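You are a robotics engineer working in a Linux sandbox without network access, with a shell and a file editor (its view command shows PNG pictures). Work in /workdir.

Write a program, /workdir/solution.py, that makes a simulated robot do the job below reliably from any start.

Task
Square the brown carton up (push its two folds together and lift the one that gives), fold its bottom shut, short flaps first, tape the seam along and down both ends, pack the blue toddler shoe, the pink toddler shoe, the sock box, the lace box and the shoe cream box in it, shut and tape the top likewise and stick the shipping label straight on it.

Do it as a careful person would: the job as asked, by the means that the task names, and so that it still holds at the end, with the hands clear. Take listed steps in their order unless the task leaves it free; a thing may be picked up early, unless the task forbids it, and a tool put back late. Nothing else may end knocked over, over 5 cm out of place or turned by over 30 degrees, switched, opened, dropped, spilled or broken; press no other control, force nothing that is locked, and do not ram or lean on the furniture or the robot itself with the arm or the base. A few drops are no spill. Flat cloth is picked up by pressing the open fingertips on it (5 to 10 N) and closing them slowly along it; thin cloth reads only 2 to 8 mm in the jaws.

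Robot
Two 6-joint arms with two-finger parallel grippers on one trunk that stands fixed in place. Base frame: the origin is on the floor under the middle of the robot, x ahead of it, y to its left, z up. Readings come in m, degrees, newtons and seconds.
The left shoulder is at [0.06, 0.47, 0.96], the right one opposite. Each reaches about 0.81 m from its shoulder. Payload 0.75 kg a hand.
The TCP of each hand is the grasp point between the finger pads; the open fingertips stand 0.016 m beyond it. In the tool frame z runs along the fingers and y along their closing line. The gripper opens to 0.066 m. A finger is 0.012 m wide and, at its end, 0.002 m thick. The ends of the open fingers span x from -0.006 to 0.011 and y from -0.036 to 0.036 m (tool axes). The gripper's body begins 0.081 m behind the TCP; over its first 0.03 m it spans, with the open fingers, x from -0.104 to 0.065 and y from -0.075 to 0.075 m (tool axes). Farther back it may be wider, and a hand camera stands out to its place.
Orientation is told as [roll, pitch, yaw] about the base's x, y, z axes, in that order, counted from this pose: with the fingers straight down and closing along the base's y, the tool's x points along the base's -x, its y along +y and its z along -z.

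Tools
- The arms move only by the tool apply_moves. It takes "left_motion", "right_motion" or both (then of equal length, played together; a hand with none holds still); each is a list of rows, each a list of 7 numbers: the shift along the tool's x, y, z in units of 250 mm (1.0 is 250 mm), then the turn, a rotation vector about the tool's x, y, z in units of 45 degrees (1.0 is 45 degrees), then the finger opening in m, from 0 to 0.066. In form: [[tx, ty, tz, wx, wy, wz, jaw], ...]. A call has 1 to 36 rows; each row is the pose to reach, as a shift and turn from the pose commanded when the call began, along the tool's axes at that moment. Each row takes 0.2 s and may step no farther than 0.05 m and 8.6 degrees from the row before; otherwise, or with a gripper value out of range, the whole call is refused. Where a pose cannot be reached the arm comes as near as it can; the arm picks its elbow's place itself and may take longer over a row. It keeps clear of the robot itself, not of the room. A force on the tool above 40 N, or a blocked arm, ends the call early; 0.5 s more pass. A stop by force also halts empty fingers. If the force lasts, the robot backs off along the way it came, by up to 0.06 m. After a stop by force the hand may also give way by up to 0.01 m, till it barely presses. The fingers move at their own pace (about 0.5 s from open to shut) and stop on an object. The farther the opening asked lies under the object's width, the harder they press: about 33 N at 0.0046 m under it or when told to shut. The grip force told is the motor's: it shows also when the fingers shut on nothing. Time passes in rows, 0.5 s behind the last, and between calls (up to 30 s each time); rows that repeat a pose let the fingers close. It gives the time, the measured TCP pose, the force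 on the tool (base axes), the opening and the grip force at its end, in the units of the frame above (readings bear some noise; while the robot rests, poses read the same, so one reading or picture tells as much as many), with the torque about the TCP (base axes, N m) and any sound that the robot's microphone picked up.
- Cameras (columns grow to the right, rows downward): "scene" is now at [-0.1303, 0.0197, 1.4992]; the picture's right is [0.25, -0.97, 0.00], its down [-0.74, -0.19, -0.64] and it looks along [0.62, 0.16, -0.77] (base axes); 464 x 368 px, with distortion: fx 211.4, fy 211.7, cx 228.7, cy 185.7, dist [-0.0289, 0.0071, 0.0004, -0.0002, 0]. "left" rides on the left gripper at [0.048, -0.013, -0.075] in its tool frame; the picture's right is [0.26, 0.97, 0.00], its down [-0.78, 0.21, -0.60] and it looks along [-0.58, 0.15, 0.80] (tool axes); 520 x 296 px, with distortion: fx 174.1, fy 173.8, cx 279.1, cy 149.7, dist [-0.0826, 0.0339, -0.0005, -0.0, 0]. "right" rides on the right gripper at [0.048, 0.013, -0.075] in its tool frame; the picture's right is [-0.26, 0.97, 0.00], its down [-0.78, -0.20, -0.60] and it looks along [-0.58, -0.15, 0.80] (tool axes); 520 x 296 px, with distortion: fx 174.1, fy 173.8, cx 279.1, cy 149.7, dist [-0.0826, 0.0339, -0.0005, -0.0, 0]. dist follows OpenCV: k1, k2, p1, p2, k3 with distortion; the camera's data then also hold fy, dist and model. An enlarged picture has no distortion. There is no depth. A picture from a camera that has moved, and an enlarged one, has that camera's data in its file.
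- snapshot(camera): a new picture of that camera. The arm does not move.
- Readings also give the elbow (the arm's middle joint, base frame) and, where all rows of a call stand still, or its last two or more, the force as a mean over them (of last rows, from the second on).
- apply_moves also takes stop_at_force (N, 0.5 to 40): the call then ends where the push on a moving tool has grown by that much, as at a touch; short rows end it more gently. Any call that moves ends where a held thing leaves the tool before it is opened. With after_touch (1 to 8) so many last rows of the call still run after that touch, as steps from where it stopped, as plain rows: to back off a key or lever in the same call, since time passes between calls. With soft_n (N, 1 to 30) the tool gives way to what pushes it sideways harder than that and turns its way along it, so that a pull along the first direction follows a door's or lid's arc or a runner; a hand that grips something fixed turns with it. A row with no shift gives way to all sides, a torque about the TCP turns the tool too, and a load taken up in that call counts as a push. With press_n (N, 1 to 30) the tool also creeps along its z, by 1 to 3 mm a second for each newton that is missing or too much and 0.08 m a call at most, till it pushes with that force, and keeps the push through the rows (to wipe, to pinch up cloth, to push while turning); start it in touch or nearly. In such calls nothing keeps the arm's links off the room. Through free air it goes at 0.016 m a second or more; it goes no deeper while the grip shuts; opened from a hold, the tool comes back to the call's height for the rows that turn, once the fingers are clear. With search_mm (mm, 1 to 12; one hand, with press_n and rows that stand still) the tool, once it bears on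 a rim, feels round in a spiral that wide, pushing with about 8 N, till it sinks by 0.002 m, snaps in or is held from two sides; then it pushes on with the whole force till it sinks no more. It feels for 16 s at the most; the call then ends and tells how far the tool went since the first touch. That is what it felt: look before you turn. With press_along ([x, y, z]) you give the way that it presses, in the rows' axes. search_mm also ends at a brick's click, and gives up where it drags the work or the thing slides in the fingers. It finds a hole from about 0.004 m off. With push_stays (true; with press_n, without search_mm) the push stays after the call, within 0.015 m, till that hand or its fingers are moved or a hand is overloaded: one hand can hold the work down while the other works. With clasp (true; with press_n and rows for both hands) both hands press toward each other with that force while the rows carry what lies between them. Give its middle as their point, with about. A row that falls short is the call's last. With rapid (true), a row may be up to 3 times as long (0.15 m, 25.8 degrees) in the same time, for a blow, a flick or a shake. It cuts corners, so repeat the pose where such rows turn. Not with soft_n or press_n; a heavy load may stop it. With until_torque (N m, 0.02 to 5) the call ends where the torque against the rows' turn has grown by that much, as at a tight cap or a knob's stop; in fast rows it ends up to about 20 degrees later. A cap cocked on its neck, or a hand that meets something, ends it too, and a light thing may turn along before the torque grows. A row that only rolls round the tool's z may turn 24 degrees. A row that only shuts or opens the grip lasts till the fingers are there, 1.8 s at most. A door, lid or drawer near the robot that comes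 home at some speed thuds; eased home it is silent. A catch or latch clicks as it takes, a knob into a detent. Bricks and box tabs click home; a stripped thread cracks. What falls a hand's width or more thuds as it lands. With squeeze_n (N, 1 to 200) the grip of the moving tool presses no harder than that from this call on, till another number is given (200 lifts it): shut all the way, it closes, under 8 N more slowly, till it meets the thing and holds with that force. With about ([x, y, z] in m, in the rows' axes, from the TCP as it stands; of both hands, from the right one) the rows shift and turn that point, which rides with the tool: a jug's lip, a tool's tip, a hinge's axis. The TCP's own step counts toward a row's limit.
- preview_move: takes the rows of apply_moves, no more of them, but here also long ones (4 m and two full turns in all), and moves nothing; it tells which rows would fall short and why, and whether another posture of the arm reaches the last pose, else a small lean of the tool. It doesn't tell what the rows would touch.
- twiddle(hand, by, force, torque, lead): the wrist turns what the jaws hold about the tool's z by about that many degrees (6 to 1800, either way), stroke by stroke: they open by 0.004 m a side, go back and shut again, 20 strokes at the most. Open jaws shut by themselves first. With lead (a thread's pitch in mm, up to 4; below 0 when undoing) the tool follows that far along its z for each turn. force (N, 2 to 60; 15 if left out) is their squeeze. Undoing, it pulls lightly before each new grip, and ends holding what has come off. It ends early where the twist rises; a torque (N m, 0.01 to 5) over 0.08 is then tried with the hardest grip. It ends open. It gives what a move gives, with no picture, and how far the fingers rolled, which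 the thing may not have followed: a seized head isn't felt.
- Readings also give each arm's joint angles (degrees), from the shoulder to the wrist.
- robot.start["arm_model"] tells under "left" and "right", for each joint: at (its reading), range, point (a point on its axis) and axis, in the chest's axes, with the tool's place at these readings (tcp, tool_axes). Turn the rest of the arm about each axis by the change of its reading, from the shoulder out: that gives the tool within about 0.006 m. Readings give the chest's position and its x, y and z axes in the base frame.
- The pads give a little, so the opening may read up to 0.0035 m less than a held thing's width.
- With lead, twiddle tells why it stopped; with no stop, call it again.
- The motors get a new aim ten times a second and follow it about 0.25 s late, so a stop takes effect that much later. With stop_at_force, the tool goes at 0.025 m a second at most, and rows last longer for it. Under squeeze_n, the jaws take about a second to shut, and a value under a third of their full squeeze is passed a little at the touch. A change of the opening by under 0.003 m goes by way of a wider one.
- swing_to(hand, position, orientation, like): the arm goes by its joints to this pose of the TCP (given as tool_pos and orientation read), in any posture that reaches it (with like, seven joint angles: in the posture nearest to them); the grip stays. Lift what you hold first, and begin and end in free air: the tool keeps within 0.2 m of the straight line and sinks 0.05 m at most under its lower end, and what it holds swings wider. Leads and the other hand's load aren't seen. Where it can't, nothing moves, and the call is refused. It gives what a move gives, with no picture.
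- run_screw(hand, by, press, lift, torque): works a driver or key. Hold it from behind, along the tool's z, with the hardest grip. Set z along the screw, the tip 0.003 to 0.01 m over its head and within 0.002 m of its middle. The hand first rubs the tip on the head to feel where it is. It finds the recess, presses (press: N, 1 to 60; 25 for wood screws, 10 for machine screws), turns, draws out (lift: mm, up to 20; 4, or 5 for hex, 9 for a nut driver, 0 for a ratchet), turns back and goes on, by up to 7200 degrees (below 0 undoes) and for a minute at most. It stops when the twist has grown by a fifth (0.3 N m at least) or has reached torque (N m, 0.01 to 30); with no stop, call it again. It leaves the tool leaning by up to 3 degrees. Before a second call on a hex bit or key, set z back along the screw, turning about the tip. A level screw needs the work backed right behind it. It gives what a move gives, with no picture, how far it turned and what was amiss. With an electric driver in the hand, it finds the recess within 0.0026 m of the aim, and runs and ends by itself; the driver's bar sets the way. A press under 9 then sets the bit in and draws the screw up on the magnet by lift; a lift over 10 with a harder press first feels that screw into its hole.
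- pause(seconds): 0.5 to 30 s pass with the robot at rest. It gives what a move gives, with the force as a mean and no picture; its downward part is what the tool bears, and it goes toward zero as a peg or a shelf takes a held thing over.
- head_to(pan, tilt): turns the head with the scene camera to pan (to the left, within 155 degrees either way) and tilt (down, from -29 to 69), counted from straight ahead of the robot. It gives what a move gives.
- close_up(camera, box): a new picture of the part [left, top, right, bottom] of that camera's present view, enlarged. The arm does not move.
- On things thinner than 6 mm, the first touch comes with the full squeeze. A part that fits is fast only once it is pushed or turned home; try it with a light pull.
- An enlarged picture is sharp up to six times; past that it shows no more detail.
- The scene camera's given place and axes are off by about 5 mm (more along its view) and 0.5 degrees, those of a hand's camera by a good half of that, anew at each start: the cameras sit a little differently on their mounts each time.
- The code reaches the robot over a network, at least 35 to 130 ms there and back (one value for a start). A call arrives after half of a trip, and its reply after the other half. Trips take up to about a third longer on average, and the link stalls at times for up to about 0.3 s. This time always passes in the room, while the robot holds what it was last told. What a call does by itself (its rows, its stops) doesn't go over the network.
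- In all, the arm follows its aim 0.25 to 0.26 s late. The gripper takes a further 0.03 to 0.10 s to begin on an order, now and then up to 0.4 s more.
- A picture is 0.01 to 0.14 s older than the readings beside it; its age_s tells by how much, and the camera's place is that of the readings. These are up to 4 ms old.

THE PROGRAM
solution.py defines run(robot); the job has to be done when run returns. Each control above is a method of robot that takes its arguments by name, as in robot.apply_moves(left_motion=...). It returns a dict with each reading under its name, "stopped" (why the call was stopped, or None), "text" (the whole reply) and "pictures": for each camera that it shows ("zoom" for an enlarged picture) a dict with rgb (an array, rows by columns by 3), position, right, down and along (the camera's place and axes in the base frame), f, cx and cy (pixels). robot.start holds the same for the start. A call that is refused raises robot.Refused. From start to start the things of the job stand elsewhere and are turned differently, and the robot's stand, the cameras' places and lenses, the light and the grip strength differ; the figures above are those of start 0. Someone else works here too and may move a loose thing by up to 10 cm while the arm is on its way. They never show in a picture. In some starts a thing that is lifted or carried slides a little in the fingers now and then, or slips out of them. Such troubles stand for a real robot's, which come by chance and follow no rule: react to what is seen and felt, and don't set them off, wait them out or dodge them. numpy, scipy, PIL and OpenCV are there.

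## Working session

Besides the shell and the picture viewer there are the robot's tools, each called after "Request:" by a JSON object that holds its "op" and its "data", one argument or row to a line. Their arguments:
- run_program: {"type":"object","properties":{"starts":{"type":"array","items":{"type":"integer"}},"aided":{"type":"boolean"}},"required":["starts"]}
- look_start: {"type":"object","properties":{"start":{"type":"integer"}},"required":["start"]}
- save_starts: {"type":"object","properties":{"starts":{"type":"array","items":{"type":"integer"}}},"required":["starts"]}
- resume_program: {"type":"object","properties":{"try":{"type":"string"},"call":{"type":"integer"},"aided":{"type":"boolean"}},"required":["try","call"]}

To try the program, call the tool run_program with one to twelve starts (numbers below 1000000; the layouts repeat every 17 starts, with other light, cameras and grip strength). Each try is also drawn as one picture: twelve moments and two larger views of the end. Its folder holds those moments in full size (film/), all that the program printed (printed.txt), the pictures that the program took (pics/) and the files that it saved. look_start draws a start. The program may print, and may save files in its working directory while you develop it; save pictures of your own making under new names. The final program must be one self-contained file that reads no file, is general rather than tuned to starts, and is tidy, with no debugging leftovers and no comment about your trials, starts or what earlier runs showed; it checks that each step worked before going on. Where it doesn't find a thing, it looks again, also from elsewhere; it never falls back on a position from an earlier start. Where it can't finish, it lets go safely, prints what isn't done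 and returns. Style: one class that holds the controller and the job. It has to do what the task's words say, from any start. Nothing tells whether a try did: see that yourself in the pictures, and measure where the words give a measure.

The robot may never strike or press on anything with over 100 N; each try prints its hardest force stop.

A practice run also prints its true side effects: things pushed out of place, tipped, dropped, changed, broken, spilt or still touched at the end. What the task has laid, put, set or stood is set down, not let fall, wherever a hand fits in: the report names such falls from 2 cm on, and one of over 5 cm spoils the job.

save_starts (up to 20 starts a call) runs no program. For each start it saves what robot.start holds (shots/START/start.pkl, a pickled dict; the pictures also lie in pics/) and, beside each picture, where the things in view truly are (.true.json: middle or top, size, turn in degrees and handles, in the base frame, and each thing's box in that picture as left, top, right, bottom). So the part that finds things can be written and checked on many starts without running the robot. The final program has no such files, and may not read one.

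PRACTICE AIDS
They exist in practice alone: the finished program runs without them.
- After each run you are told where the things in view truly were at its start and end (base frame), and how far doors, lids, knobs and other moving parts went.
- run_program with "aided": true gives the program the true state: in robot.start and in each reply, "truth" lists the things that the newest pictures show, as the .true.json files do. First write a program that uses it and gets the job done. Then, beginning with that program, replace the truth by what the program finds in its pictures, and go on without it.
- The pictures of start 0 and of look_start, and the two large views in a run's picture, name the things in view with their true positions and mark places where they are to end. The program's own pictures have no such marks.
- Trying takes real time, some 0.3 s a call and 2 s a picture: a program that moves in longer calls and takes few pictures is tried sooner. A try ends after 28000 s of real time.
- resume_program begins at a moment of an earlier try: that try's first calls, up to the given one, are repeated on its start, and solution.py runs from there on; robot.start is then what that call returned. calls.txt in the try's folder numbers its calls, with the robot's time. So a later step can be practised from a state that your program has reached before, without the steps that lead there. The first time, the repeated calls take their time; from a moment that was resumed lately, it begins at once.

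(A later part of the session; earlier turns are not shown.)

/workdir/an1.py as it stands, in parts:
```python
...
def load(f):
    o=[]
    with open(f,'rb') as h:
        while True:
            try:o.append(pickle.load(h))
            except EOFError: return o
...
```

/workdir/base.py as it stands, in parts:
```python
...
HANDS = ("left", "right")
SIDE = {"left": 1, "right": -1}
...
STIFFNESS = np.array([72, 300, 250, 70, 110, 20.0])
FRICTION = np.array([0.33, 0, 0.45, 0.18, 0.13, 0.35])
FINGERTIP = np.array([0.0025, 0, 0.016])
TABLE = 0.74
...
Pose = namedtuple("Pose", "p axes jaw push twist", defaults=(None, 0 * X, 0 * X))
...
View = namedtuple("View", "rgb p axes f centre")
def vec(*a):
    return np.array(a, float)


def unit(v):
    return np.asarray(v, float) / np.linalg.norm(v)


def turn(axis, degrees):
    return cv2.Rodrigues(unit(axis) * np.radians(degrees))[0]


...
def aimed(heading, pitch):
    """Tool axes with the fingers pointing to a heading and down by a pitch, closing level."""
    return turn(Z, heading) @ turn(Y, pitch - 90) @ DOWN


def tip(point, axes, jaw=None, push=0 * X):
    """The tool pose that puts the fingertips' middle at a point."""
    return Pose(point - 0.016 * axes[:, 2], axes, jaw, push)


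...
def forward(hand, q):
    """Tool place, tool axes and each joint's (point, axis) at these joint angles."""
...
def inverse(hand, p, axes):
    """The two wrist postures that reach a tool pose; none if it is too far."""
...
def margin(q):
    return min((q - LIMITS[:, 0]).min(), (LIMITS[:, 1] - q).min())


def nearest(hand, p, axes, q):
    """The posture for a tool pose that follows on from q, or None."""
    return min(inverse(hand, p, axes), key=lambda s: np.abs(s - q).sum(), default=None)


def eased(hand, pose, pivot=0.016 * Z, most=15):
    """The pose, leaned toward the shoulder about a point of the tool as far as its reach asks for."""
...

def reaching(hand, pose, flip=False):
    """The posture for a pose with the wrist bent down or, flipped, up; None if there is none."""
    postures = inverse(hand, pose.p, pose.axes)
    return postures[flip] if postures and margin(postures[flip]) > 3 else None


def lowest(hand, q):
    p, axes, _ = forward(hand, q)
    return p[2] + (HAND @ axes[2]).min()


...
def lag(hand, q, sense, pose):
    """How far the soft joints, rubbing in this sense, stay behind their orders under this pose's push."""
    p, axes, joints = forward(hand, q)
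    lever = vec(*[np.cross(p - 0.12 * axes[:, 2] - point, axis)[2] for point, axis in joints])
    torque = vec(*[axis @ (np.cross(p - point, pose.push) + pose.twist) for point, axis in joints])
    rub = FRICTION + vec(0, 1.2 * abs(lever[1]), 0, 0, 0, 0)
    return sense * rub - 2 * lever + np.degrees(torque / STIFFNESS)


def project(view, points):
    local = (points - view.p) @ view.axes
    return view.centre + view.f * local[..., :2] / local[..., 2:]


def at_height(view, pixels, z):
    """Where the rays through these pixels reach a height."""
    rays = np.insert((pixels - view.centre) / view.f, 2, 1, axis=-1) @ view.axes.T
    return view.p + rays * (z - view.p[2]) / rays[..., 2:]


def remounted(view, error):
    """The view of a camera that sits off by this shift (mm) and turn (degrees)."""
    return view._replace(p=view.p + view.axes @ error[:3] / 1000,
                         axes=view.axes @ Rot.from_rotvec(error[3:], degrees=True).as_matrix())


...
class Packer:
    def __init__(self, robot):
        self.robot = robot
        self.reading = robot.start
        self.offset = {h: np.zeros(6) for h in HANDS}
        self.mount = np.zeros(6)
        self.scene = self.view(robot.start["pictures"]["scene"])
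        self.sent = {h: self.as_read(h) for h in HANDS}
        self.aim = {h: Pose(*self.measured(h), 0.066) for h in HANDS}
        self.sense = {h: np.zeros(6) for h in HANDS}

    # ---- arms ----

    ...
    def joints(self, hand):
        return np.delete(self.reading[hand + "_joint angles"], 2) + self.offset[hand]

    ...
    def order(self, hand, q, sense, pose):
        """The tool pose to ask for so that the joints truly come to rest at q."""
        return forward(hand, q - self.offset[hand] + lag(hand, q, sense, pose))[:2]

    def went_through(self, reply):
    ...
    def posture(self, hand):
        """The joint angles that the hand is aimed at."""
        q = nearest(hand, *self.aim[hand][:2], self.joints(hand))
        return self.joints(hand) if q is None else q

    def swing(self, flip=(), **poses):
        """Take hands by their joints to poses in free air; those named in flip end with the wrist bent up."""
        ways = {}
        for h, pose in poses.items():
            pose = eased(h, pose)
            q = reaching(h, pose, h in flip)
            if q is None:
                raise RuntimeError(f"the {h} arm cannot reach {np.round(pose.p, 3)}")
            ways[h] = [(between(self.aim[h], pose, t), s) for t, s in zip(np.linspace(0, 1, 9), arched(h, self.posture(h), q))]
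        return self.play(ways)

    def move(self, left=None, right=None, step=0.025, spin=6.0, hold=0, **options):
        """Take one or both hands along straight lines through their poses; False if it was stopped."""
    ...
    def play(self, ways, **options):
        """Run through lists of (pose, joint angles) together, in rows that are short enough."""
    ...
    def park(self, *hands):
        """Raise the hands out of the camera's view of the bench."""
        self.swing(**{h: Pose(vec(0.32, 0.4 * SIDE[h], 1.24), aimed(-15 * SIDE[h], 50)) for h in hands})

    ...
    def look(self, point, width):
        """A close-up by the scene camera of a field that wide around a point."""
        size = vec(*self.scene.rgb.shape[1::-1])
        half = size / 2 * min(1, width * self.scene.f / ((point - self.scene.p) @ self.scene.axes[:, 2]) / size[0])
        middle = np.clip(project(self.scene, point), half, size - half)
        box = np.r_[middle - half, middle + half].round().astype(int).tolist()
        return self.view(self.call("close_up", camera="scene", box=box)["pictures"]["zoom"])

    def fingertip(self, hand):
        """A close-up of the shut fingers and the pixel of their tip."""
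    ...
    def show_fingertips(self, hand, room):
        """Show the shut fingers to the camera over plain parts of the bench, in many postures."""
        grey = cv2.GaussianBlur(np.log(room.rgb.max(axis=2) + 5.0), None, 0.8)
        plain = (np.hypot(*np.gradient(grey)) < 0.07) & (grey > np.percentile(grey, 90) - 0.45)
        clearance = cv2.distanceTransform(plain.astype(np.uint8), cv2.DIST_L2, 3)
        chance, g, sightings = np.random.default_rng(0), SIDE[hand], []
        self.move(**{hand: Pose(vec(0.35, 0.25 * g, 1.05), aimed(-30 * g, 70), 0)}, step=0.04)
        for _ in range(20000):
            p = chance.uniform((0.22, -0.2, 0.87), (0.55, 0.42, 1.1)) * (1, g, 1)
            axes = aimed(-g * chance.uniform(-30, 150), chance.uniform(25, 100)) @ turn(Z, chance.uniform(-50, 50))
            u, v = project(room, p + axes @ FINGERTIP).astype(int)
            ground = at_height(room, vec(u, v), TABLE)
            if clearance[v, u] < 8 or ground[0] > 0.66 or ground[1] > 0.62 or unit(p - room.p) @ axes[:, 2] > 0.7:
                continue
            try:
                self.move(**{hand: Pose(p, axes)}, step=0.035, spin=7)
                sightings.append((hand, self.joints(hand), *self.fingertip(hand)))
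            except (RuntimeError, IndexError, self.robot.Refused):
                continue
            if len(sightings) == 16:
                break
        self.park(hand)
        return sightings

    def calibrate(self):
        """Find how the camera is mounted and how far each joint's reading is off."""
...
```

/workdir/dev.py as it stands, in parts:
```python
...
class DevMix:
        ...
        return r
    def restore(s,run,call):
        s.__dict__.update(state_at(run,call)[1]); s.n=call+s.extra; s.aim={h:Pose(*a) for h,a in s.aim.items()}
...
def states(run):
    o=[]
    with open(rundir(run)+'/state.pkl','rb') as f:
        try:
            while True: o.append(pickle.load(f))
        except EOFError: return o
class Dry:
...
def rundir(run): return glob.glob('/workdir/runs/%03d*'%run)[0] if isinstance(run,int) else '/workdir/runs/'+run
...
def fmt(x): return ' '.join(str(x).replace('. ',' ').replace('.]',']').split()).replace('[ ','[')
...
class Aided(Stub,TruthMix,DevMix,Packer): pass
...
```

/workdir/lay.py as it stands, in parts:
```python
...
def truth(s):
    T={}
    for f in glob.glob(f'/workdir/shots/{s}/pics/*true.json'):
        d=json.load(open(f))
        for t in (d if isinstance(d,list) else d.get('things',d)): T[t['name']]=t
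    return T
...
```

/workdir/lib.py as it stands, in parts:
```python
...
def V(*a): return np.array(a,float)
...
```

```bash
cd /workdir && cat exp55.py exp57.py | cut -c1-240; grep -v '^!!' runs/055*/printed.txt | tail -22 | cut -c1-200
```

```text
import sys
sys.path.insert(0,'/workdir')
from dev import *
AT=54,139
def clasp(c,A,roll,gap=0,F=0,pitch=30):
    n=A[:,1]; y=turn(n,roll)@-A[:,0]; z=A@aimed(90,pitch)[:,2]; z=z-y*(y@z)
    R=frame(z,y); L=A@aimed(-70,30)
    return dict(right=Pose(c-(0.1285+gap+0.007*abs(R[:,0]@n))*n-R@FINGERTIP,R,0.066,F*n),left=Pose(c+(0.132+gap)*n-L@FINGERTIP,L,0,-F*n))
def run(robot):
    b=Dev(robot); b.restore(*AT)
    c,A=b.see('',0); top=c+0.0573*Z; gun,see=b.gunkit(c,A)
    b.move(left=[gun(0.18,-0.04,22),gun(0.2,0.03,10,x=-0.08)]); b.held=see('off',p=0)
    G=turn(Z,10); GRIP=vec(-0.054,-0.018,-0.003); H=vec(0.474,0.409,0.769)+G@GRIP; W=3.5*Z
    def up(a,dz=0,w=0.7):
        R=G@turn(Y,a); T=R@b.held[1].T
        return Pose(H+Z*(0.205*cs(a)[1]+0.026*(cs(a)[0]-1)+dz)+R@(vec(0.141,-0.05,0)-GRIP)-T@b.held[0],T,0,W*w)
    b.move(left=up(55,0.08,1)); b.move(left=[up(a,0.004) for a in (55,45,30,15)]+[up(0,0,0)],step=0.015); b.tg('down'); b.grip('left',0.054)
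    b.move(left=b.shifted('left',0.25*Z),right=b.shifted('right',0.1*Z,push=0*Z)); b.snap(); b.tru('',['red tape gun'])
    S=int(os.environ.get('S',1))
    o=clasp(c+0.1*Z,A,180*S,0.04)
    b.swing('left',o['left']); b.swing('right',o['right'],flip=True)
    b.move(**clasp(c,A,180*S,0.02)); b.see('pre'); b.snap('left')
    b.move(**clasp(c,A,180*S),step=0.005); b.move(**clasp(c,A,180*S,0,9)); b.see('clasp',0)
    e=vec(0.375,0.12,0.797); u=vec(*e[:2],0.98)
    b.move(**clasp(u,A,180*S,0,9,0),step=0.015); b.see('up',0)
    for r in (135,90,45,0):
        b.move(**both([clasp(u,A,(r+k)*S,0,9,0) for k in (30,15,0)])); b.see(r,r%90==0); print(b.joints('right').round())
    b.move(**clasp(e,A,0,0,9),step=0.015); b.see('down')
    b.move(**both([clasp(e,A,0),clasp(e+0.01*Z,A,0,0.02),clasp(e+0.2*Z,A,0,0.05)]),step=0.015); b.see('off')
if __name__=='__main__': run(dry(*AT))
import sys
sys.path.insert(0,'/workdir')
from dev import *
AT=55,164
def clasp(c,A,gap=0,F=0):
    n=A[:,1]; R=A@aimed(90,30); L=A@aimed(-70,30)
    return dict(right=Pose(c-(0.132+gap)*n-R@FINGERTIP,R,0.066,F*n),left=Pose(c+(0.132+gap)*n-L@FINGERTIP,L,0,-F*n))
GOODS={'lace box':((0.327,-0.352),184,(0.07,0.04,0.024),-0.01,65,28,0.072),'shoe cream box':((0.485,-0.392),1,(0.06,0.042,0.034),-0.01,75,-28,0.072),'sock box':((0.459,-0.301),-22,(0.08,0.048,0.032),-0.008,70,0,0.07),
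 'blue toddler shoe':((0.444,-0.457),1,(0.16,0.055,0.083),-0.02,95,22,-0.056),'pink toddler shoe':((0.594,-0.331),-108,(0.16,0.055,0.083),-0.02,100,-22,-0.056)}
def run(robot):
    b=Dev(robot); b.restore(*AT)
    c,A=b.see('',0)
    b.move(**{h:b.shifted(h,0.02*Z) for h in HANDS},step=0.008)
    e=vec(0.355,0.02,0.797); B=turn(Z,-31)
    b.move(**both([clasp(e+0.02*Z,B,0,9),clasp(e,B,0,9),clasp(e,B),clasp(e+0.03*Z,B,0.01),clasp(e+0.2*Z,B,0.05)]),step=0.012)
    b.park('left'); b.swing('right',Pose(vec(0.35,-0.3,1.03),DOWN),flip=False); c,A=(e,B) if isinstance(robot,Dry) else b.see('moved',0); floor=vec(*c[:2],0.748)
    for n,(xy,head,size,u,pitch,roll,y) in GOODS.items():
        h=0.008 if size[0]<0.1 else 0.018; P=vec(*xy,0.74+h)+turn(Z,head)@X*u; T=aimed(head,pitch)
        b.swing('right',tip(vec(*P[:2],0.88),T,0.066),flip=False); b.move(right=tip(P+0.08*Z,T)); b.move(right=tip(P,T),step=0.012); b.grip('right',0); b.rep(n,['right'])
        b.move(right=tip(P+0.1*Z,T)); b.snap('right'); b.tru('',[n])
        R=A@turn(Y,-roll)@aimed(90,65 if size[0]<0.1 else 95); z=A.T@R[:,2]
        Q=floor+A@vec(0.098*z[0],y,h*cs(roll)[0]+size[1]/2*abs(cs(roll)[1])+0.002)
        b.swing('right',tip(vec(0.38,-0.28,0.99),aimed(30,80)),flip=False); b.move(right=tip(vec(*Q[:2],0.985)-0.04*A[:,1]*(y>0),R)); b.move(right=tip(Q,R),step=0.012); b.rep('down',['right'])
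        b.grip('right',min(0.066,b.width('right')+0.012)); b.at(c,0.4); b.move(right=tip(vec(*Q[:2],0.985)-0.04*A[:,1]*(y>0),R),step=0.015); b.move(right=tip(vec(0.38,-0.25,0.99),aimed(0,80))); b.at(c,0.4); b.tru('',[n,'brown carton inside'
if __name__=='__main__': run(dry(*AT))
[152] l[0.47 0.23 0.89] e[ 1 -1 -1] F[1 1 1] w0.0 r[ 0.243 -0.011 0.887] e[ 1 -1 0] F[-1 -3 2] w0.0659
[152] pre c[0.358 0.11  0.881] yaw-44 ax[ 0. -0. -1.] bbf=90 fbf=90 lbf=90 lw=88 rbf=90 rw=88
[155] l[0.454 0.215 0.887] e[-2 -2 -5] F[10 7 -1] w0.0 r[0.258 0.005 0.887] e[2 0 0] F[-8 -8 1] w0.0659
[155] clasp c[0.362 0.113 0.882] yaw-43 ax[-0. -0. -1.] bbf=90 fbf=90 lbf=90 lw=88 rbf=90 rw=88
[156] l[0.47 0.223 0.983] e[-2 -3 -7] F[ 5 6 -4] w0.0 r[0.279 0.014 0.974] e[ 5 -2 -4] F[ -7 -10 1] w0.0659
[156] up c[0.38  0.121 0.978] yaw-43 ax[-0.01  0.01 -1.  ] bbf=90 fbf=90 lbf=90 lw=88 rbf=90 rw=88
[157] l[0.472 0.225 0.985] e[ 0 -1 -5] F[ 5 6 -4] w0.0 r[0.282 0.014 0.974] e[ 6 -1 -4] F[-4 -5 -2] w0.0659
[157] 135 c[0.382 0.122 0.974] yaw-43 ax[ 0.52 -0.47 -0.71] bbf=90 fbf=90 lbf=90 lw=88 rbf=90 rw=88
[ 77.  22. 120.  38. -59. 113.]
[159] l[0.471 0.224 0.986] e[-1 -2 -4] F[ 5 4 -4] w0.0 r[0.281 0.013 0.979] e[ 5 -1 -1] F[-3 0 -2] w0.0659
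[159] 90 c[0.381 0.121 0.973] yaw-44 ax[ 0.71 -0.69 -0.13] bbf=90 bw=92 fbf=90 lw=88 rbf=90 rw=88
[ 77.  22. 121.  37. -58.  68.]
[160] l[0.471 0.224 0.986] e[-1 -2 -4] F[ 7 5 -3] w0.0 r[0.28 0.013 0.979] e[ 4 -2 -3] F[-4 -3 -2] w0.0659
[160] 45 c[0.384 0.119 0.969] yaw-45 ax[ 0.61 -0.6   0.52] bbf=90 bw=92 fbf=90 lw=88 rbf=90 rw=88
[ 77.  21. 121.  38. -58.  22.]
[162] l[0.471 0.224 0.986] e[-1 -2 -4] F[ 7 4 -2] w0.0 r[0.277 0.016 0.982] e[ 3 0 -1] F[-4 -6 -3] w0.0659
[162] 0 c[0.383 0.121 0.963] yaw-47 ax[ 0.42 -0.51  0.75] bbf=90 bw=92 fbf=90 lw=88 rbf=90 rw=88
[ 77.  21. 120.  39. -58. -23.]
[164] l[0.471 0.224 0.807] e[-1 -3 -1] F[2 5 2] w0.0 r[0.274 0.018 0.806] e[-1 2 -1] F[-6 -6 3] w0.0659
[164] down c[0.384 0.116 0.798] yaw-46 ax[0.01 0.   1.  ] bbf=90 fbf=90 lbf=90 lw=88 rbf=90 rw=88
[166] l[0.485 0.242 0.815] e[ -22 -20 -193] F[-6 1 2] w0.0 r[0.263 0.004 0.811] e[0 0 0] F[ 1 4 -2] w0.0659
[166] off c[0.384 0.116 0.797] yaw-46 ax[-0.  0.  1.] bbf=90 bw=92 lbf=90 lw=88 rbf=90 rw=88
```

```bash
cd /workdir && cat > t6.py <<'E'
from dev import *
for run in ('050_start14','050_start3','045_start1','045_start5','044_start0','044_start31'):
  try: S=states(run)
  except Exception as e: print(run,e); continue
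  for h in HANDS:
    A=[];last=None
    for t,d,r in S:
        p,R=d['sent'][h]
        if last is not None and np.allclose(p,last): continue
        last=p
        if r.get('stopped') or any('reach' in k for k in r): continue
        q=np.delete(r[h+'_joint angles'],2); qs=nearest(h,p,R,q)
        if qs is None or abs(q[4])<15: continue
        P,ax,J=forward(h,q)
        lever=vec(*[np.cross(P-0.12*ax[:,2]-a,b)[2] for a,b in J])
        A.append((qs-q,d['sense'][h],lever))
    A=np.array(A[1:]); o=''
    if len(A)<8: continue
    for j in range(6):
        M=np.c_[A[:,1,j],A[:,2,j],np.ones(len(A))]; x=least_squares(lambda x:np.r_[M@x-A[:,0,j],0.02*x],np.zeros(3),loss='soft_l1',f_scale=0.1).x
        o+=f" |{x[0]:.2f} {x[1]:4.1f} {x[2]:5.2f} ({np.median(abs(M@x-A[:,0,j])):.2f})"
    print(run[-2:],h[0],len(A),o)
E
python3 t6.py; python3 - <<'E'
from dev import *
from lay import truth
for s in range(17):
    T=truth(s); t=T['brown carton inside']; A=turn(Z,t['yaw']+90); c=vec(*t['top'])+0.05*A[:,0]+0.125*A[:,1]
    g=T.get('red tape gun'); l=T['shipping label']
    print(s,'fold',c[:2],int(t['yaw']+90),'gun',g and ((A.T@(vec(*g['centre'])-c))[:2],int(g['yaw']-t['yaw']-90)),'label',(A.T@(vec(*l['centre'])-c))[:2], 'goods',' '.join(fmt((100*vec(*T[n]['centre'][:2])).round()) for n in ('blue toddler shoe','pink toddler shoe','sock box','lace box','shoe cream box') if n in T))
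E
```

```text
14 l 62  |0.35  0.0 -0.05 (0.11) |0.49 -2.2  0.03 (0.19) |0.61 -0.8 -0.29 (0.27) |0.20 -5.7  0.05 (0.12) |0.11 -6.1  0.08 (0.17) |0.39  0.0 -0.07 (0.23)
14 r 62  |0.28  0.0 -0.00 (0.13) |0.69 -3.6  0.52 (0.15) |0.53  0.2 -0.58 (0.16) |0.23 -6.0  0.01 (0.13) |0.17 -3.8  0.05 (0.19) |0.40  0.0  0.02 (0.20)
t3 l 63  |0.26 -0.0 -0.05 (0.11) |0.60 -2.6  0.10 (0.18) |0.62 -1.8 -0.00 (0.14) |0.23 -5.2 -0.04 (0.11) |0.17 -5.8  0.11 (0.12) |0.40  0.0 -0.02 (0.23)
t3 r 60  |0.14  0.0  0.03 (0.19) |0.57 -3.0  1.52 (0.20) |0.47  4.7 -1.54 (0.29) |0.43 -5.7 -0.19 (0.37) |0.21 -1.1 -0.24 (0.25) |0.47  0.0 -0.29 (0.42)
t1 l 19  |0.39 -0.0  0.00 (0.12) |0.41 -2.6  0.24 (0.06) |0.44  1.1 -0.81 (0.09) |0.22 -9.4 -0.04 (0.16) |0.16 -3.0  0.09 (0.09) |0.56  0.0  0.00 (0.19)
t1 r 18  |0.27  0.0 -0.02 (0.06) |0.54 -3.3  0.56 (0.06) |0.61 -1.4 -0.08 (0.11) |0.25 -7.6  0.11 (0.17) |0.26 -3.9 -0.01 (0.07) |0.42  0.0  0.00 (0.13)
t5 l 19  |0.14  0.0 -0.06 (0.17) |0.54 -1.4 -0.24 (0.17) |0.53  0.1 -0.60 (0.25) |0.34 -5.3  0.05 (0.21) |0.08 -5.5  0.09 (0.21) |0.37  0.0 -0.01 (0.13)
t5 r 18  |0.21  0.0 -0.03 (0.08) |0.54 -1.5 -0.34 (0.15) |0.57 -1.9  0.10 (0.13) |0.21 -6.1  0.01 (0.06) |0.14 -4.7  0.02 (0.11) |0.35  0.0 -0.00 (0.12)
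t0 l 17  |-12.88  0.0  3.60 (8.68) |-21.92 -86.4 30.70 (11.49) |-6.86 -8.3  4.83 (6.46) |-19.12 514.1 11.97 (11.82) |-30.59 -58.8  8.45 (15.28) |-50.66  0.0  2.69 (32.80)
t0 r 17  |-8.57 -0.0  1.09 (4.42) |-15.86 -58.5 21.65 (7.08) |-19.81 762.1 -225.38 (6.32) |-27.80 117.7  0.70 (20.14) |-16.06 588.8 -8.20 (15.34) |-59.73  0.0 -6.22 (19.11)
31 l 19  |-6.34 -0.0  2.29 (6.34) |-19.39 -113.8 36.59 (8.90) |-21.08 44.9 -10.06 (14.51) |-13.94 749.1 17.35 (19.15) |-24.73 -75.8 12.74 (11.78) |-32.56 -0.0 -8.80 (35.78)
31 r 18  |-12.42  0.0  3.06 (5.54) |-14.24 -123.5 48.49 (4.35) |-28.78 299.4 -98.53 (11.39) |-22.19 -1.0  4.27 (25.39) |-17.81  1.9  1.11 (8.93) |-25.81  0.0 -15.68 (16.20)
0 fold [0.378 0.527] 9 gun None label [ 0.3   -0.126] goods [46 8] [46 -6] [28 -8] [29 2] [34 -17]
1 fold [0.397 0.316] 2 gun None label [ 0.205 -0.104] goods [37 -16] [28 -28] [48 -30] [22 -10] [25 -39]
2 fold [0.345 0.349] 5 gun None label [ 0.321 -0.077] goods [48 -16] [50 -34] [31 -19] [48 -24] [35 -30]
3 fold [0.334 0.34 ] 5 gun (array([0.154, 0.08 ]), -7) label [ 0.361 -0.072] goods [50 -21] [49 -30] [32 -30] [56 -6] [40 -43]
4 fold [0.419 0.384] -23 gun None label [0.17 0.02] goods [42 -8] [49 -31] [26 -18] [39 -22] [24 -38]
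5 fold [0.373 0.264] -10 gun None label [0.237 0.011] goods [45 -24] [50 -41] [28 -19] [56 -12] [25 -39]
6 fold [0.319 0.389] 9 gun None label [ 0.354 -0.163] goods [42 -12] [46 -25] [32 -34] [28 -11] [32 -21]
7 fold [0.333 0.368] 11 gun None label [ 0.31  -0.082] goods [53 -21] [38 -26] [28 -20] [35 -11] [26 -34]
8 fold [0.492 0.391] -10 gun None label [ 0.213 -0.027] goods [28 -29] [54 -22] [35 -20] [34 -10] [44 -7]
9 fold [0.348 0.299] 0 gun None label [ 0.306 -0.052] goods [38 -22] [54 -40] [39 -48] [38 -37] [27 -37]
10 fold [0.403 0.386] -3 gun None label [ 0.184 -0.042] goods [45 -12] [44 -25] [30 -23] [40 -32] [26 -36]
11 fold [0.329 0.439] 8 gun (array([0.125, 0.122]), 14) label [ 0.386 -0.169] goods [47 -5] [46 -16] [28 -17] [41 -25] [30 -27]
12 fold [0.537 0.343] -6 gun None label [ 0.225 -0.017] goods [46 -11] [57 -23] [34 -23] [50 -34] [37 -32]
13 fold [0.338 0.234] 23 gun None label [ 0.35  -0.158] goods [55 -28] [53 -44] [33 -33] [42 -23] [39 -48]
14 fold [0.455 0.255] 0 gun None label [ 0.23 -0.02] goods [44 -46] [59 -33] [46 -30] [33 -35] [48 -39]
15 fold [0.563 0.363] -15 gun None label [ 0.19  -0.017] goods [55 -18] [58 -31] [40 -36] [36 -15] [39 -24]
16 fold [0.491 0.374] -27 gun None label [0.237 0.014] goods [48 -13] [47 -31] [34 -33] [29 -10] [24 -25]
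```

```bash
cd /workdir && cat > t6.py <<'E'
from dev import *
for run in ('069_start14','072_start14'):
  S=states(run)
  for h in HANDS[:1]:
    last=None
    for t,d,r in S:
        p,R=d['sent'][h]
        if last is not None and np.allclose(p,last): continue
        last=p
        q=np.delete(r[h+'_joint angles'],2); qs=nearest(h,p,R,q)
        P,ax,J=forward(h,q)
        lever=vec(*[np.cross(P-0.12*ax[:,2]-a,b)[2] for a,b in J])
        e=qs-q-d['sense'][h]*vec(0.27,0.55,0.55,0.23,0.16,0.4)-lever*vec(0,-2.2,-1.8,-5.7,-4.8,0)
        print(e.round(1), ((forward(h,q+e)[0]-P)*1000).round(), ((P-r[h+'_tool_pos'])*1000).round(1), d['sense'][h].round(1))
E
python3 t6.py
```

```text
[-0.3  0.5  1.3 -0.4 -0.1  0.8] [ -3.   5. -12.] [0.6 0.2 0.5] [ 1. -1. -1.  1.  1. -1.]
[-0.1 -0.   0.8  0.7 -0.1 -0.3] [-3.  3. -5.] [-0.  -0.2 -0.2] [ 1.  1.  1.  1. -1.  1.]
[ 0.1 -0.   1.   0.7 -0.   0.1] [-5.  3. -6.] [ 0.6 -0.6 -0. ] [-1. -1. -1. -1.  1.  1.]
[ 0.3  0.7  1.  -0.1  0.1  0.2] [  3.  -2. -10.] [ 0.5  0.  -0.1] [-1. -1. -1. -1.  1.  1.]
[ 0.1  0.8  1.  -1.2 -0.1  1.7] [ -3.   1. -13.] [ 0.5  0.2 -0.3] [ 1.  1.  1.  1. -1.  1.]
[ 0.1  0.3  1.2 -0.5 -0.1  0.8] [ -6.   2. -10.] [ 0.6  0.2 -1. ] [ 1.  1. -1. -1. -1.  1.]
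[ 0.3  0.6  1.3 -0.3 -0.8  1. ] [ -7.   3. -13.] [0.9 0.2 0.1] [-1.  1. -1.  1.  1. -1.]
[ 0.   0.1  1.1 -0.9 -0.2  1.5] [-4.  2. -6.] [ 0.6  0.1 -0.3] [ 1. -1.  1.  1. -1. -1.]
[ 0.1  0.2  0.9 -0.3 -0.   1.4] [-4.  2. -7.] [ 0.5 -0.6 -0. ] [ 1. -1.  1.  1. -1. -1.]
[ 0.3  0.1  0.9 -0.2 -0.3  1.1] [-4.  0. -6.] [ 0.7 -0.3 -0.1] [ 1. -1.  1.  1. -1. -1.]
[-0.3  0.5  1.3 -0.4 -0.1  0.8] [ -3.   5. -12.] [0.6 0.2 0.5] [ 1. -1. -1.  1.  1. -1.]
[-0.2 -0.1  1.3  0.4 -0.2 -0.4] [-5.  3. -7.] [-0.2 -0.5 -0.6] [ 1.  1. -1.  1. -1.  1.]
[-0.  -0.3  1.4  0.3 -0.5 -0.3] [-4.  2. -5.] [ 0.5  0.  -0.6] [-1. -1. -1. -1.  1.  1.]
[-0.  -0.5  1.8  0.3 -0.9 -0.1] [-4.  2. -5.] [ 0.1 -0.6 -0.8] [-1. -1. -1. -1.  1.  1.]
[ 0.4  0.4  0.6 -0.3  0.2  0.5] [ 1. -1. -6.] [ 0.6 -0.3 -0.5] [-1. -1.  1. -1.  1.  1.]
[ 0.   0.5  0.8  0.3 -0.1  0. ] [ -3.   2. -11.] [0.7 0.  0.2] [ 1.  1.  1.  1. -1.  1.]
[ 0.2  0.8  1.   0.  -0.7  0.9] [ -6.   3. -13.] [0.9 0.2 0.4] [-1.  1. -1.  1.  1. -1.]
[ 0.1  0.3  0.7 -0.2 -0.1  1. ] [-2.  1. -7.] [ 0.5 -0.8 -0.4] [ 1. -1.  1.  1. -1. -1.]
[0.3 0.4 0.6 0.5 0.1 0.3] [-3.  1. -8.] [ 0.6 -0.  -0.6] [ 1.   1.  -1.   1.  -1.   0.9]
[0.3 0.5 0.4 1.  0.  0.2] [-3.  2. -9.] [ 0.6  0.1 -0.5] [-1.  1. -1.  1.  1. -1.]
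[0.2 0.1 0.7 0.9 0.  0.6] [-4.  3. -6.] [ 0.6 -0.6 -0.2] [-1. -1. -1.  1.  1. -1.]
[0.1 0.3 0.5 0.9 0.3 0.1] [-3.  3. -8.] [ 0.3 -0.5 -0.1] [-1.  -0.3 -1.   1.   1.  -1. ]
[0.3 0.2 0.7 0.5 0.1 0.4] [-4.  2. -7.] [ 0.3 -0.1 -0.3] [-1.  -1.  -1.   1.  -0.3 -1. ]
[ 0.3 -0.1  0.3  0.6  0.4 -0.1] [-4. -0. -2.] [ 0.3 -0.2 -1. ] [ 1. -1.  1.  1. -1.  1.]
[ 0.  -0.3  0.6  0.6  0.4  0.5] [-2.  2. -2.] [ 0.  -1.  -0.2] [ 1.  -1.   0.9  1.  -1.  -1. ]
```

```bash
cd /workdir && cat > t7.py <<'E'
from dev import *
A=turn(Z,3)@turn(Y,50)@np.column_stack([-Y,-Z,X]); V=View(None,vec(-0.13,0.0,1.5),A,211.,vec(0,0))
sig=np.r_[5, 5, 8, [0.5] * 3, [1.5, 1, 1, 3, 3] * 2, [1,1,2]]
def off(x,h): return np.r_[x[6:11] if h=='left' else x[11:16],0]
def J(f): 
    f0=f(np.zeros(19)); return np.array([(f(np.eye(19)[i]*sig*0.01)-f0)/0.01 for i in range(19)]).T
def obs(h,q):
    def f(x):
        p,R,_=forward(h,q+off(x,h)); return project(remounted(V,x[:6]),p+R@(FINGERTIP+x[16:]/1000))*1000*np.linalg.norm(forward(h,q)[0]-V.p)/V.f
    return J(f)
def err(h,P,R):
    q=reaching(h,eased(h,tip(P,R)))
    def f(x):
        p,R,_=forward(h,q+off(x,h)); return (p+R@FINGERTIP-at_height(remounted(V,x[:6]),project(V,P),P[2]))*1000
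    return J(f)
W=[err('left',vec(.45,.45,.77),aimed(180,60)),err('left',vec(.4,.3,.74),aimed(-90,75)),err('left',vec(.63,.28,.815),aimed(0,30)),err('left',vec(.42,.17,.9),aimed(-135,33)),err('right',vec(.45,-.3,.75),aimed(0,80)),err('right',vec(.35,.03,.8),aimed(60,80)),err('right',vec(.42,.08,.9),aimed(90,40))]
for name,b,zr,yr in (('uni',1,(0.87,1.1),-0.2),('U',0.4,(0.87,1.1),-0.2),('Uhigh',0.4,(0.87,1.25),-0.2),('U.2',0.2,(0.87,1.2),-0.2)):
  for n in (16,24,36):
    E=[]
    for seed in range(2):
        r=np.random.default_rng(seed); H=np.eye(19)
        for h,g in SIDE.items():
            k=0
            while k<n:
                lo,hi=vec(.22,yr,zr[0],-30,15,-50),vec(.55,.42,zr[1],150,110,50); u=lo+(hi-lo)*r.beta(b,b,6); p=u[:3]*(1,g,1); R=aimed(-g*u[3],u[4])@turn(Z,u[5]); q=reaching(h,Pose(p,R))
                G=at_height(V,project(V,p),.74)
                if q is None or G[0]>.66 or abs(G[1])>.6 or unit(p-V.p)@R[:,2]>.7: continue
                j=obs(h,q); H+=j.T@j/0.65**2; k+=1
        C=np.linalg.inv(H); E.append([np.sqrt(np.diag(w@C@w.T)) for w in W])
    print(name,n,fmt(np.mean(E,0).round(1)))
E
python3 t7.py; python3 - <<'E'
import cv2,numpy as np
ims=[cv2.resize(cv2.imread(f'/workdir/shots/{s}/pics/000_scene.png')[110:],None,fx=.7,fy=.7,interpolation=cv2.INTER_AREA) for s in range(17)]
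ims+=[ims[0]*0]*3
cv2.imwrite('/workdir/pics/a.png',np.vstack([np.hstack(ims[i:i+5]) for i in range(0,20,5)]))
E
```

```text
Traceback (most recent call last):
  File "/workdir/t7.py", line 16, in <module>
    W=[err('left',vec(.45,.45,.77),aimed(180,60)),err('left',vec(.4,.3,.74),aimed(-90,75)),err('left',vec(.63,.28,.815),aimed(0,30)),err('left',vec(.42,.17,.9),aimed(-135,33)),err('right',vec(.45,-.3,.75),aimed(0,80)),err('right',vec(.35,.03,.8),aimed(60,80)),err('right',vec(.42,.08,.9),aimed(90,40))]
       ~~~^^^^^^^^^^^^^^^^^^^^^^^^^^^^^^^^^^^^^^^
  File "/workdir/t7.py", line 15, in err
    return J(f)
  File "/workdir/t7.py", line 6, in J
    f0=f(np.zeros(19)); return np.array([(f(np.eye(19)[i]*sig*0.01)-f0)/0.01 for i in range(19)]).T
  File "/workdir/t7.py", line 14, in f
    p,R,_=forward(h,q+off(x,h)); return (p+R@FINGERTIP-at_height(remounted(V,x[:6]),project(V,P),P[2]))*1000
                    ~^~~~~~~~~
TypeError: unsupported operand type(s) for +: 'NoneType' and 'float'
```

View /workdir/pics/a.png

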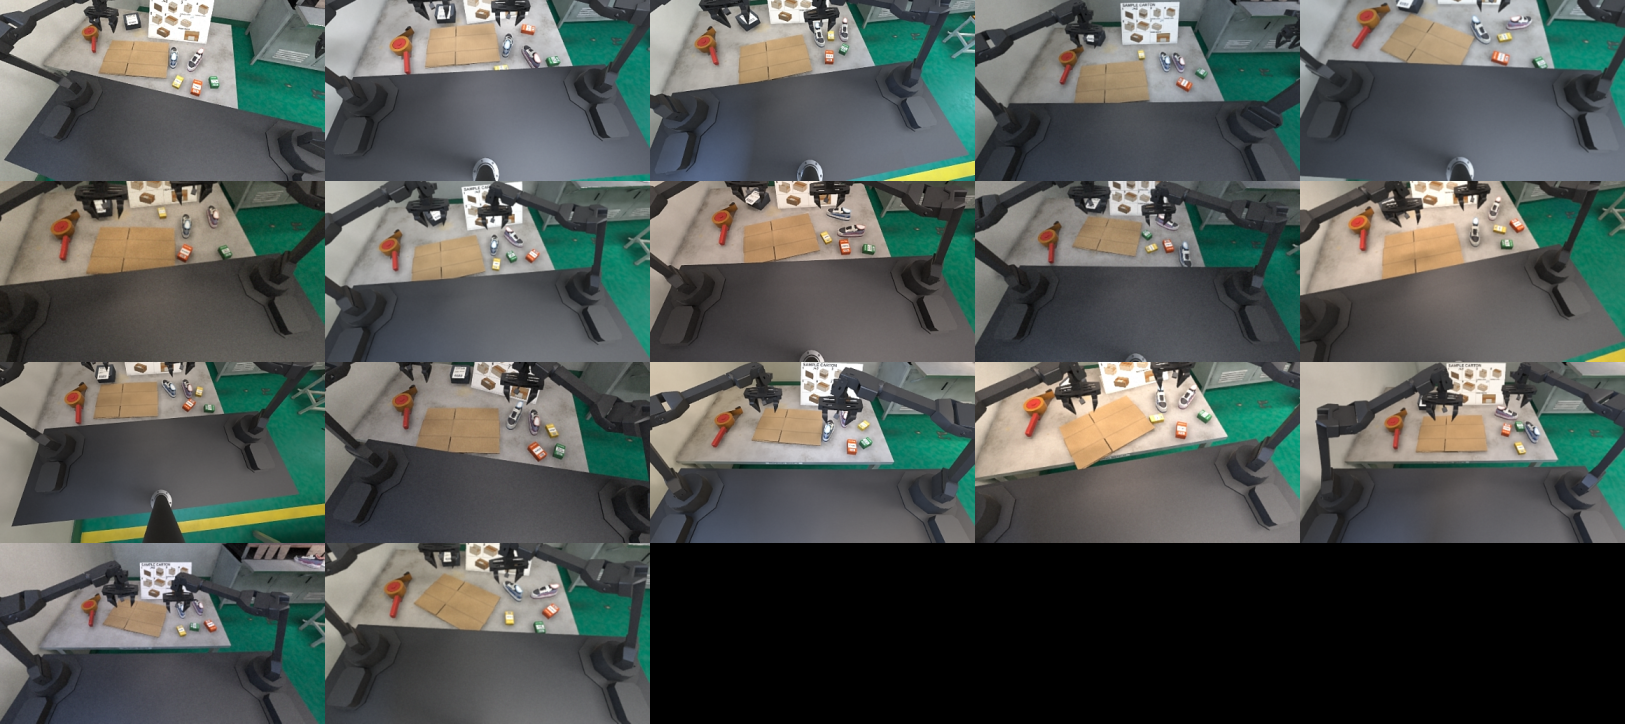

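```bash
cd /workdir && sed -i 's/q=reaching(h,eased(h,tip(P,R)))/q=inverse(h,*eased(h,tip(P,R))[:2])[0]/; s/aimed(180,60)/turn(Z,10)@GUN_SLANT/' t7.py && python3 t7.py; python3 - <<'E'
import pickle,numpy as np
for s in range(0,17,2):
    d=pickle.load(open(f'/workdir/shots/{s}/start.pkl','rb')); p=d['pictures']['scene']; print(s,np.round(p['position'],3),round(p['f']),p['rgb'].shape,d['head pan, tilt'],d['left_tool_pos'])
E
```

```text
uni 16 [[0.9 0.9 0.8] [0.8 0.7 0.8] [1.4 1 1.3] [1 0.5 1 ] [0.9 0.9 0.8] [1 0.5 1 ] [1.1 0.3 1.2]]
uni 24 [[0.6 0.7 0.6] [0.6 0.6 0.6] [1.1 0.8 1 ] [0.8 0.4 0.8] [0.7 0.7 0.6] [0.8 0.4 0.8] [0.9 0.3 1 ]]
uni 36 [[0.5 0.6 0.5] [0.5 0.5 0.4] [0.9 0.6 0.8] [0.6 0.3 0.6] [0.6 0.6 0.6] [0.7 0.3 0.8] [0.8 0.3 0.9]]
U 16 [[0.7 0.7 0.6] [0.5 0.6 0.5] [1.1 0.8 0.9] [0.8 0.4 0.7] [0.7 0.6 0.7] [0.7 0.5 1 ] [0.9 0.4 1.1]]
U 24 [[0.5 0.6 0.4] [0.4 0.4 0.4] [0.8 0.6 0.7] [0.6 0.3 0.6] [0.5 0.5 0.5] [0.6 0.4 0.7] [0.8 0.3 0.9]]
U 36 [[0.4 0.4 0.4] [0.4 0.3 0.4] [0.6 0.5 0.6] [0.5 0.3 0.5] [0.4 0.4 0.4] [0.5 0.3 0.6] [0.6 0.2 0.7]]
Uhigh 16 [[0.7 0.7 0.6] [0.6 0.6 0.6] [1.2 0.8 1 ] [0.8 0.4 0.8] [0.8 0.7 0.8] [0.9 0.4 1.1] [1.1 0.4 1.2]]
Uhigh 24 [[0.5 0.5 0.5] [0.5 0.4 0.5] [0.9 0.6 0.8] [0.6 0.3 0.6] [0.6 0.5 0.6] [0.7 0.3 0.8] [0.8 0.3 0.9]]
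Uhigh 36 [[0.4 0.4 0.4] [0.4 0.4 0.4] [0.7 0.5 0.7] [0.5 0.3 0.5] [0.5 0.4 0.5] [0.5 0.2 0.6] [0.6 0.2 0.7]]
U.2 16 [[0.9 0.9 0.7] [0.7 0.6 0.7] [1.4 1 1.1] [0.9 0.4 0.8] [0.9 0.7 0.9] [1 0.4 1.2] [1.3 0.4 1.4]]
U.2 24 [[0.6 0.6 0.6] [0.5 0.4 0.5] [1 0.7 0.9] [0.7 0.3 0.7] [0.6 0.5 0.6] [0.6 0.3 0.8] [0.9 0.3 0.9]]
U.2 36 [[0.5 0.5 0.4] [0.4 0.4 0.4] [0.7 0.5 0.7] [0.5 0.2 0.5] [0.5 0.3 0.4] [0.5 0.2 0.5] [0.6 0.2 0.6]]
0 [-0.13   0.02   1.499] 211 (368, 464, 3) [14.4, 50.2] [0.3288, 0.3992, 1.0431]
2 [-0.135 -0.01   1.491] 206 (368, 464, 3) [-7.9, 56.0] [0.2948, 0.1968, 1.1171]
4 [-0.139  0.003  1.486] 238 (368, 464, 3) [2.5, 60.1] [0.4274, 0.3394, 1.0687]
6 [-0.127 -0.006  1.501] 202 (368, 464, 3) [-4.5, 48.8] [0.3114, 0.1698, 1.0904]
8 [-1.300e-01  1.000e-03  1.496e+00] 199 (368, 464, 3) [0.6, 52.2] [0.3052, 0.1793, 1.0976]
10 [-0.141 -0.006  1.484] 186 (368, 464, 3) [-5.2, 62.1] [0.4038, 0.2602, 1.0151]
12 [-0.124  0.     1.505] 218 (368, 464, 3) [0.2, 46.0] [0.3687, 0.1971, 1.0301]
14 [-1.240e-01 -1.000e-03  1.506e+00] 212 (368, 464, 3) [-0.6, 45.7] [0.2848, 0.0515, 1.0627]
16 [-0.131  0.004  1.495] 225 (368, 464, 3) [2.8, 53.1] [0.3673, 0.2006, 1.0414]
```

```bash
cd /workdir && python3 - <<'E'
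s=open('base.py').read()
def rep(a,b):
    global s
    assert s.count(a)==1,a
    s=s.replace(a,b)
rep("FRICTION = np.array([0.33, 0, 0.45, 0.18, 0.13, 0.35])","FRICTION = np.array([0.27, 0.52, 0.52, 0.22, 0.15, 0.38])\nSAG = np.array([0, 2.2, 1.8, 5.7, 4.8, 0])")
rep("""    rub = FRICTION + vec(0, 1.2 * abs(lever[1]), 0, 0, 0, 0)
    return sense * rub - 2 * lever""","    return sense * FRICTION - SAG * lever")
rep("""        self.sense = {h: np.zeros(6) for h in HANDS}
""","""        self.sense = {h: np.zeros(6) for h in HANDS}
        self.drift = {h: np.zeros(6) for h in HANDS}
""")
rep("""q - self.offset[hand] + lag(hand, q, sense, pose))[:2]
""","""q - self.offset[hand] - self.drift[hand] + lag(hand, q, sense, pose))[:2]

    def trim(self, *hands):
        \"\"\"Learn how far hands that touch nothing have come to rest off their aim.\"\"\"
        for h in hands:
            miss = self.joints(h) - self.posture(h)
            if np.abs(miss).max() < 4:
                self.drift[h] = self.drift[h] + 0.7 * miss
""")
rep('''def reaching(hand, pose, flip=False):
    """The posture for a pose with the wrist bent down or, flipped, up; None if there is none."""
    postures = inverse(hand, pose.p, pose.axes)
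    return postures[flip] if postures and margin(postures[flip]) > 3 else None
''','''def reaching(hand, pose, bend=0):
    """The least twisted posture for a pose, with the wrist bent down (1) or up (-1) if asked; or None."""
    postures = [q for q in inverse(hand, pose.p, pose.axes) if margin(q) > 3 and q[4] * bend >= 0]
    return min(postures, key=lambda q: abs(q[3]) + 0.3 * abs(q[5]), default=None)
''')
rep('''    def swing(self, flip=(), **poses):
        """Take hands by their joints to poses in free air; those named in flip end with the wrist bent up."""''','''    def swing(self, bend=0, **poses):
        """Take hands by their joints to poses in free air."""''')
rep("reaching(h, pose, h in flip)","reaching(h, pose, bend)")
rep("""        return self.play(ways)
""","""        arrived = self.play(ways)
        self.trim(*ways)
        return arrived
""")
a=s.index("        self.move(**{hand: Pose(vec(0.35, 0.25 * g"); b=s.index("        self.park(hand)")
s=s[:a]+'''        low, high = vec(0.25, -0.2, 0.88, -30, 20, -50), vec(0.55, 0.42, 1.12, 150, 105, 50)
        for draw in low + (high - low) * chance.beta(0.5, 0.5, (20000, 6)):
            p, axes = draw[:3] * (1, g, 1), aimed(-g * draw[3], draw[4]) @ turn(Z, draw[5])
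            u, v = project(room, p + axes @ FINGERTIP).astype(int)
            ground = at_height(room, vec(u, v), TABLE)
            if ground[0] > 0.66 or abs(ground[1]) > 0.6 or clearance[v, u] < 8 or unit(p - room.p) @ axes[:, 2] > 0.7:
                continue
            q = reaching(hand, Pose(p, axes))
            if q is None or lowest(hand, q) < 0.86 or abs(q[4]) < 15 or g * (p - 0.2 * axes[:, 2])[1] > 0.48:
                continue
            try:
                self.swing(**{hand: Pose(p, axes, 0)})
                sightings.append((hand, self.joints(hand), *self.fingertip(hand)))
            except IndexError:
                continue
            if len(sightings) == 24:
                break
'''+s[b:]
open('base.py','w').write(s)
s=open('dev.py').read()
rep("    def restore(s,run,call):","""    def look(s,point,width):
        v=super().look(point,width)
        if not isinstance(s.robot,Dry):
            with open('views.pkl','ab') as f: pickle.dump(dict(n=s.n,who=sys._getframe(1).f_code.co_name,view=tuple(v),truth=s.truth,q={h:s.joints(h) for h in HANDS},held=tuple(getattr(s,'held',())),point=point),f)
        return v
    def restore(s,run,call):""")
s+='''
def views(run):
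    o=[]
    with open(rundir(run)+'/views.pkl','rb') as f:
        try:
            while True: o.append(pickle.load(f)); o[-1]['view']=View(*o[-1]['view'])
        except EOFError: return o
'''
open('dev.py','w').write(s)
E
cat > solution.py <<'E'
import sys
sys.path.insert(0,'/workdir')
from dev import *
import base
@guarded
def run(robot):
    b=Aided(robot)
    L=[]; ls=base.least_squares
    base.least_squares=lambda *a,**k:(L.append(ls(*a,**k)),L[-1])[1]
    b.calibrate(); base.least_squares=ls
    e=np.linalg.norm(L[-1].fun[19:].reshape(-1,2),axis=1)
    print(len(e),fmt(np.percentile(e,[50,80,100]).round(1)),(e>4).sum(),fmt(L[-1].x.round(1)))
    b.look(vec(0.45,0,TABLE),1.6)
    for y in (0.45,0.15,-0.15,-0.4): b.look(vec(0.45,y,TABLE),0.7)
    for n in ('blue toddler shoe','pink toddler shoe','sock box','lace box','shoe cream box','shipping label','red tape gun'):
        if n in b.seen: b.look(vec(*b.seen[n]['centre']),0.4 if 'gun' in n else 0.3)
E
python3 -c "
import solution,dev
solution.run(dev.Dry(3))" | tail -5
```

```text
48 [32 82.7 213.3] 42 [1.7 377.2 -656.3 46.9 0.6 -32 49.5 -25.3 -18.9 77.3 -41.8 64 -3.1 -74.6 -23 -6.9 66 24.2 -0.5]
```

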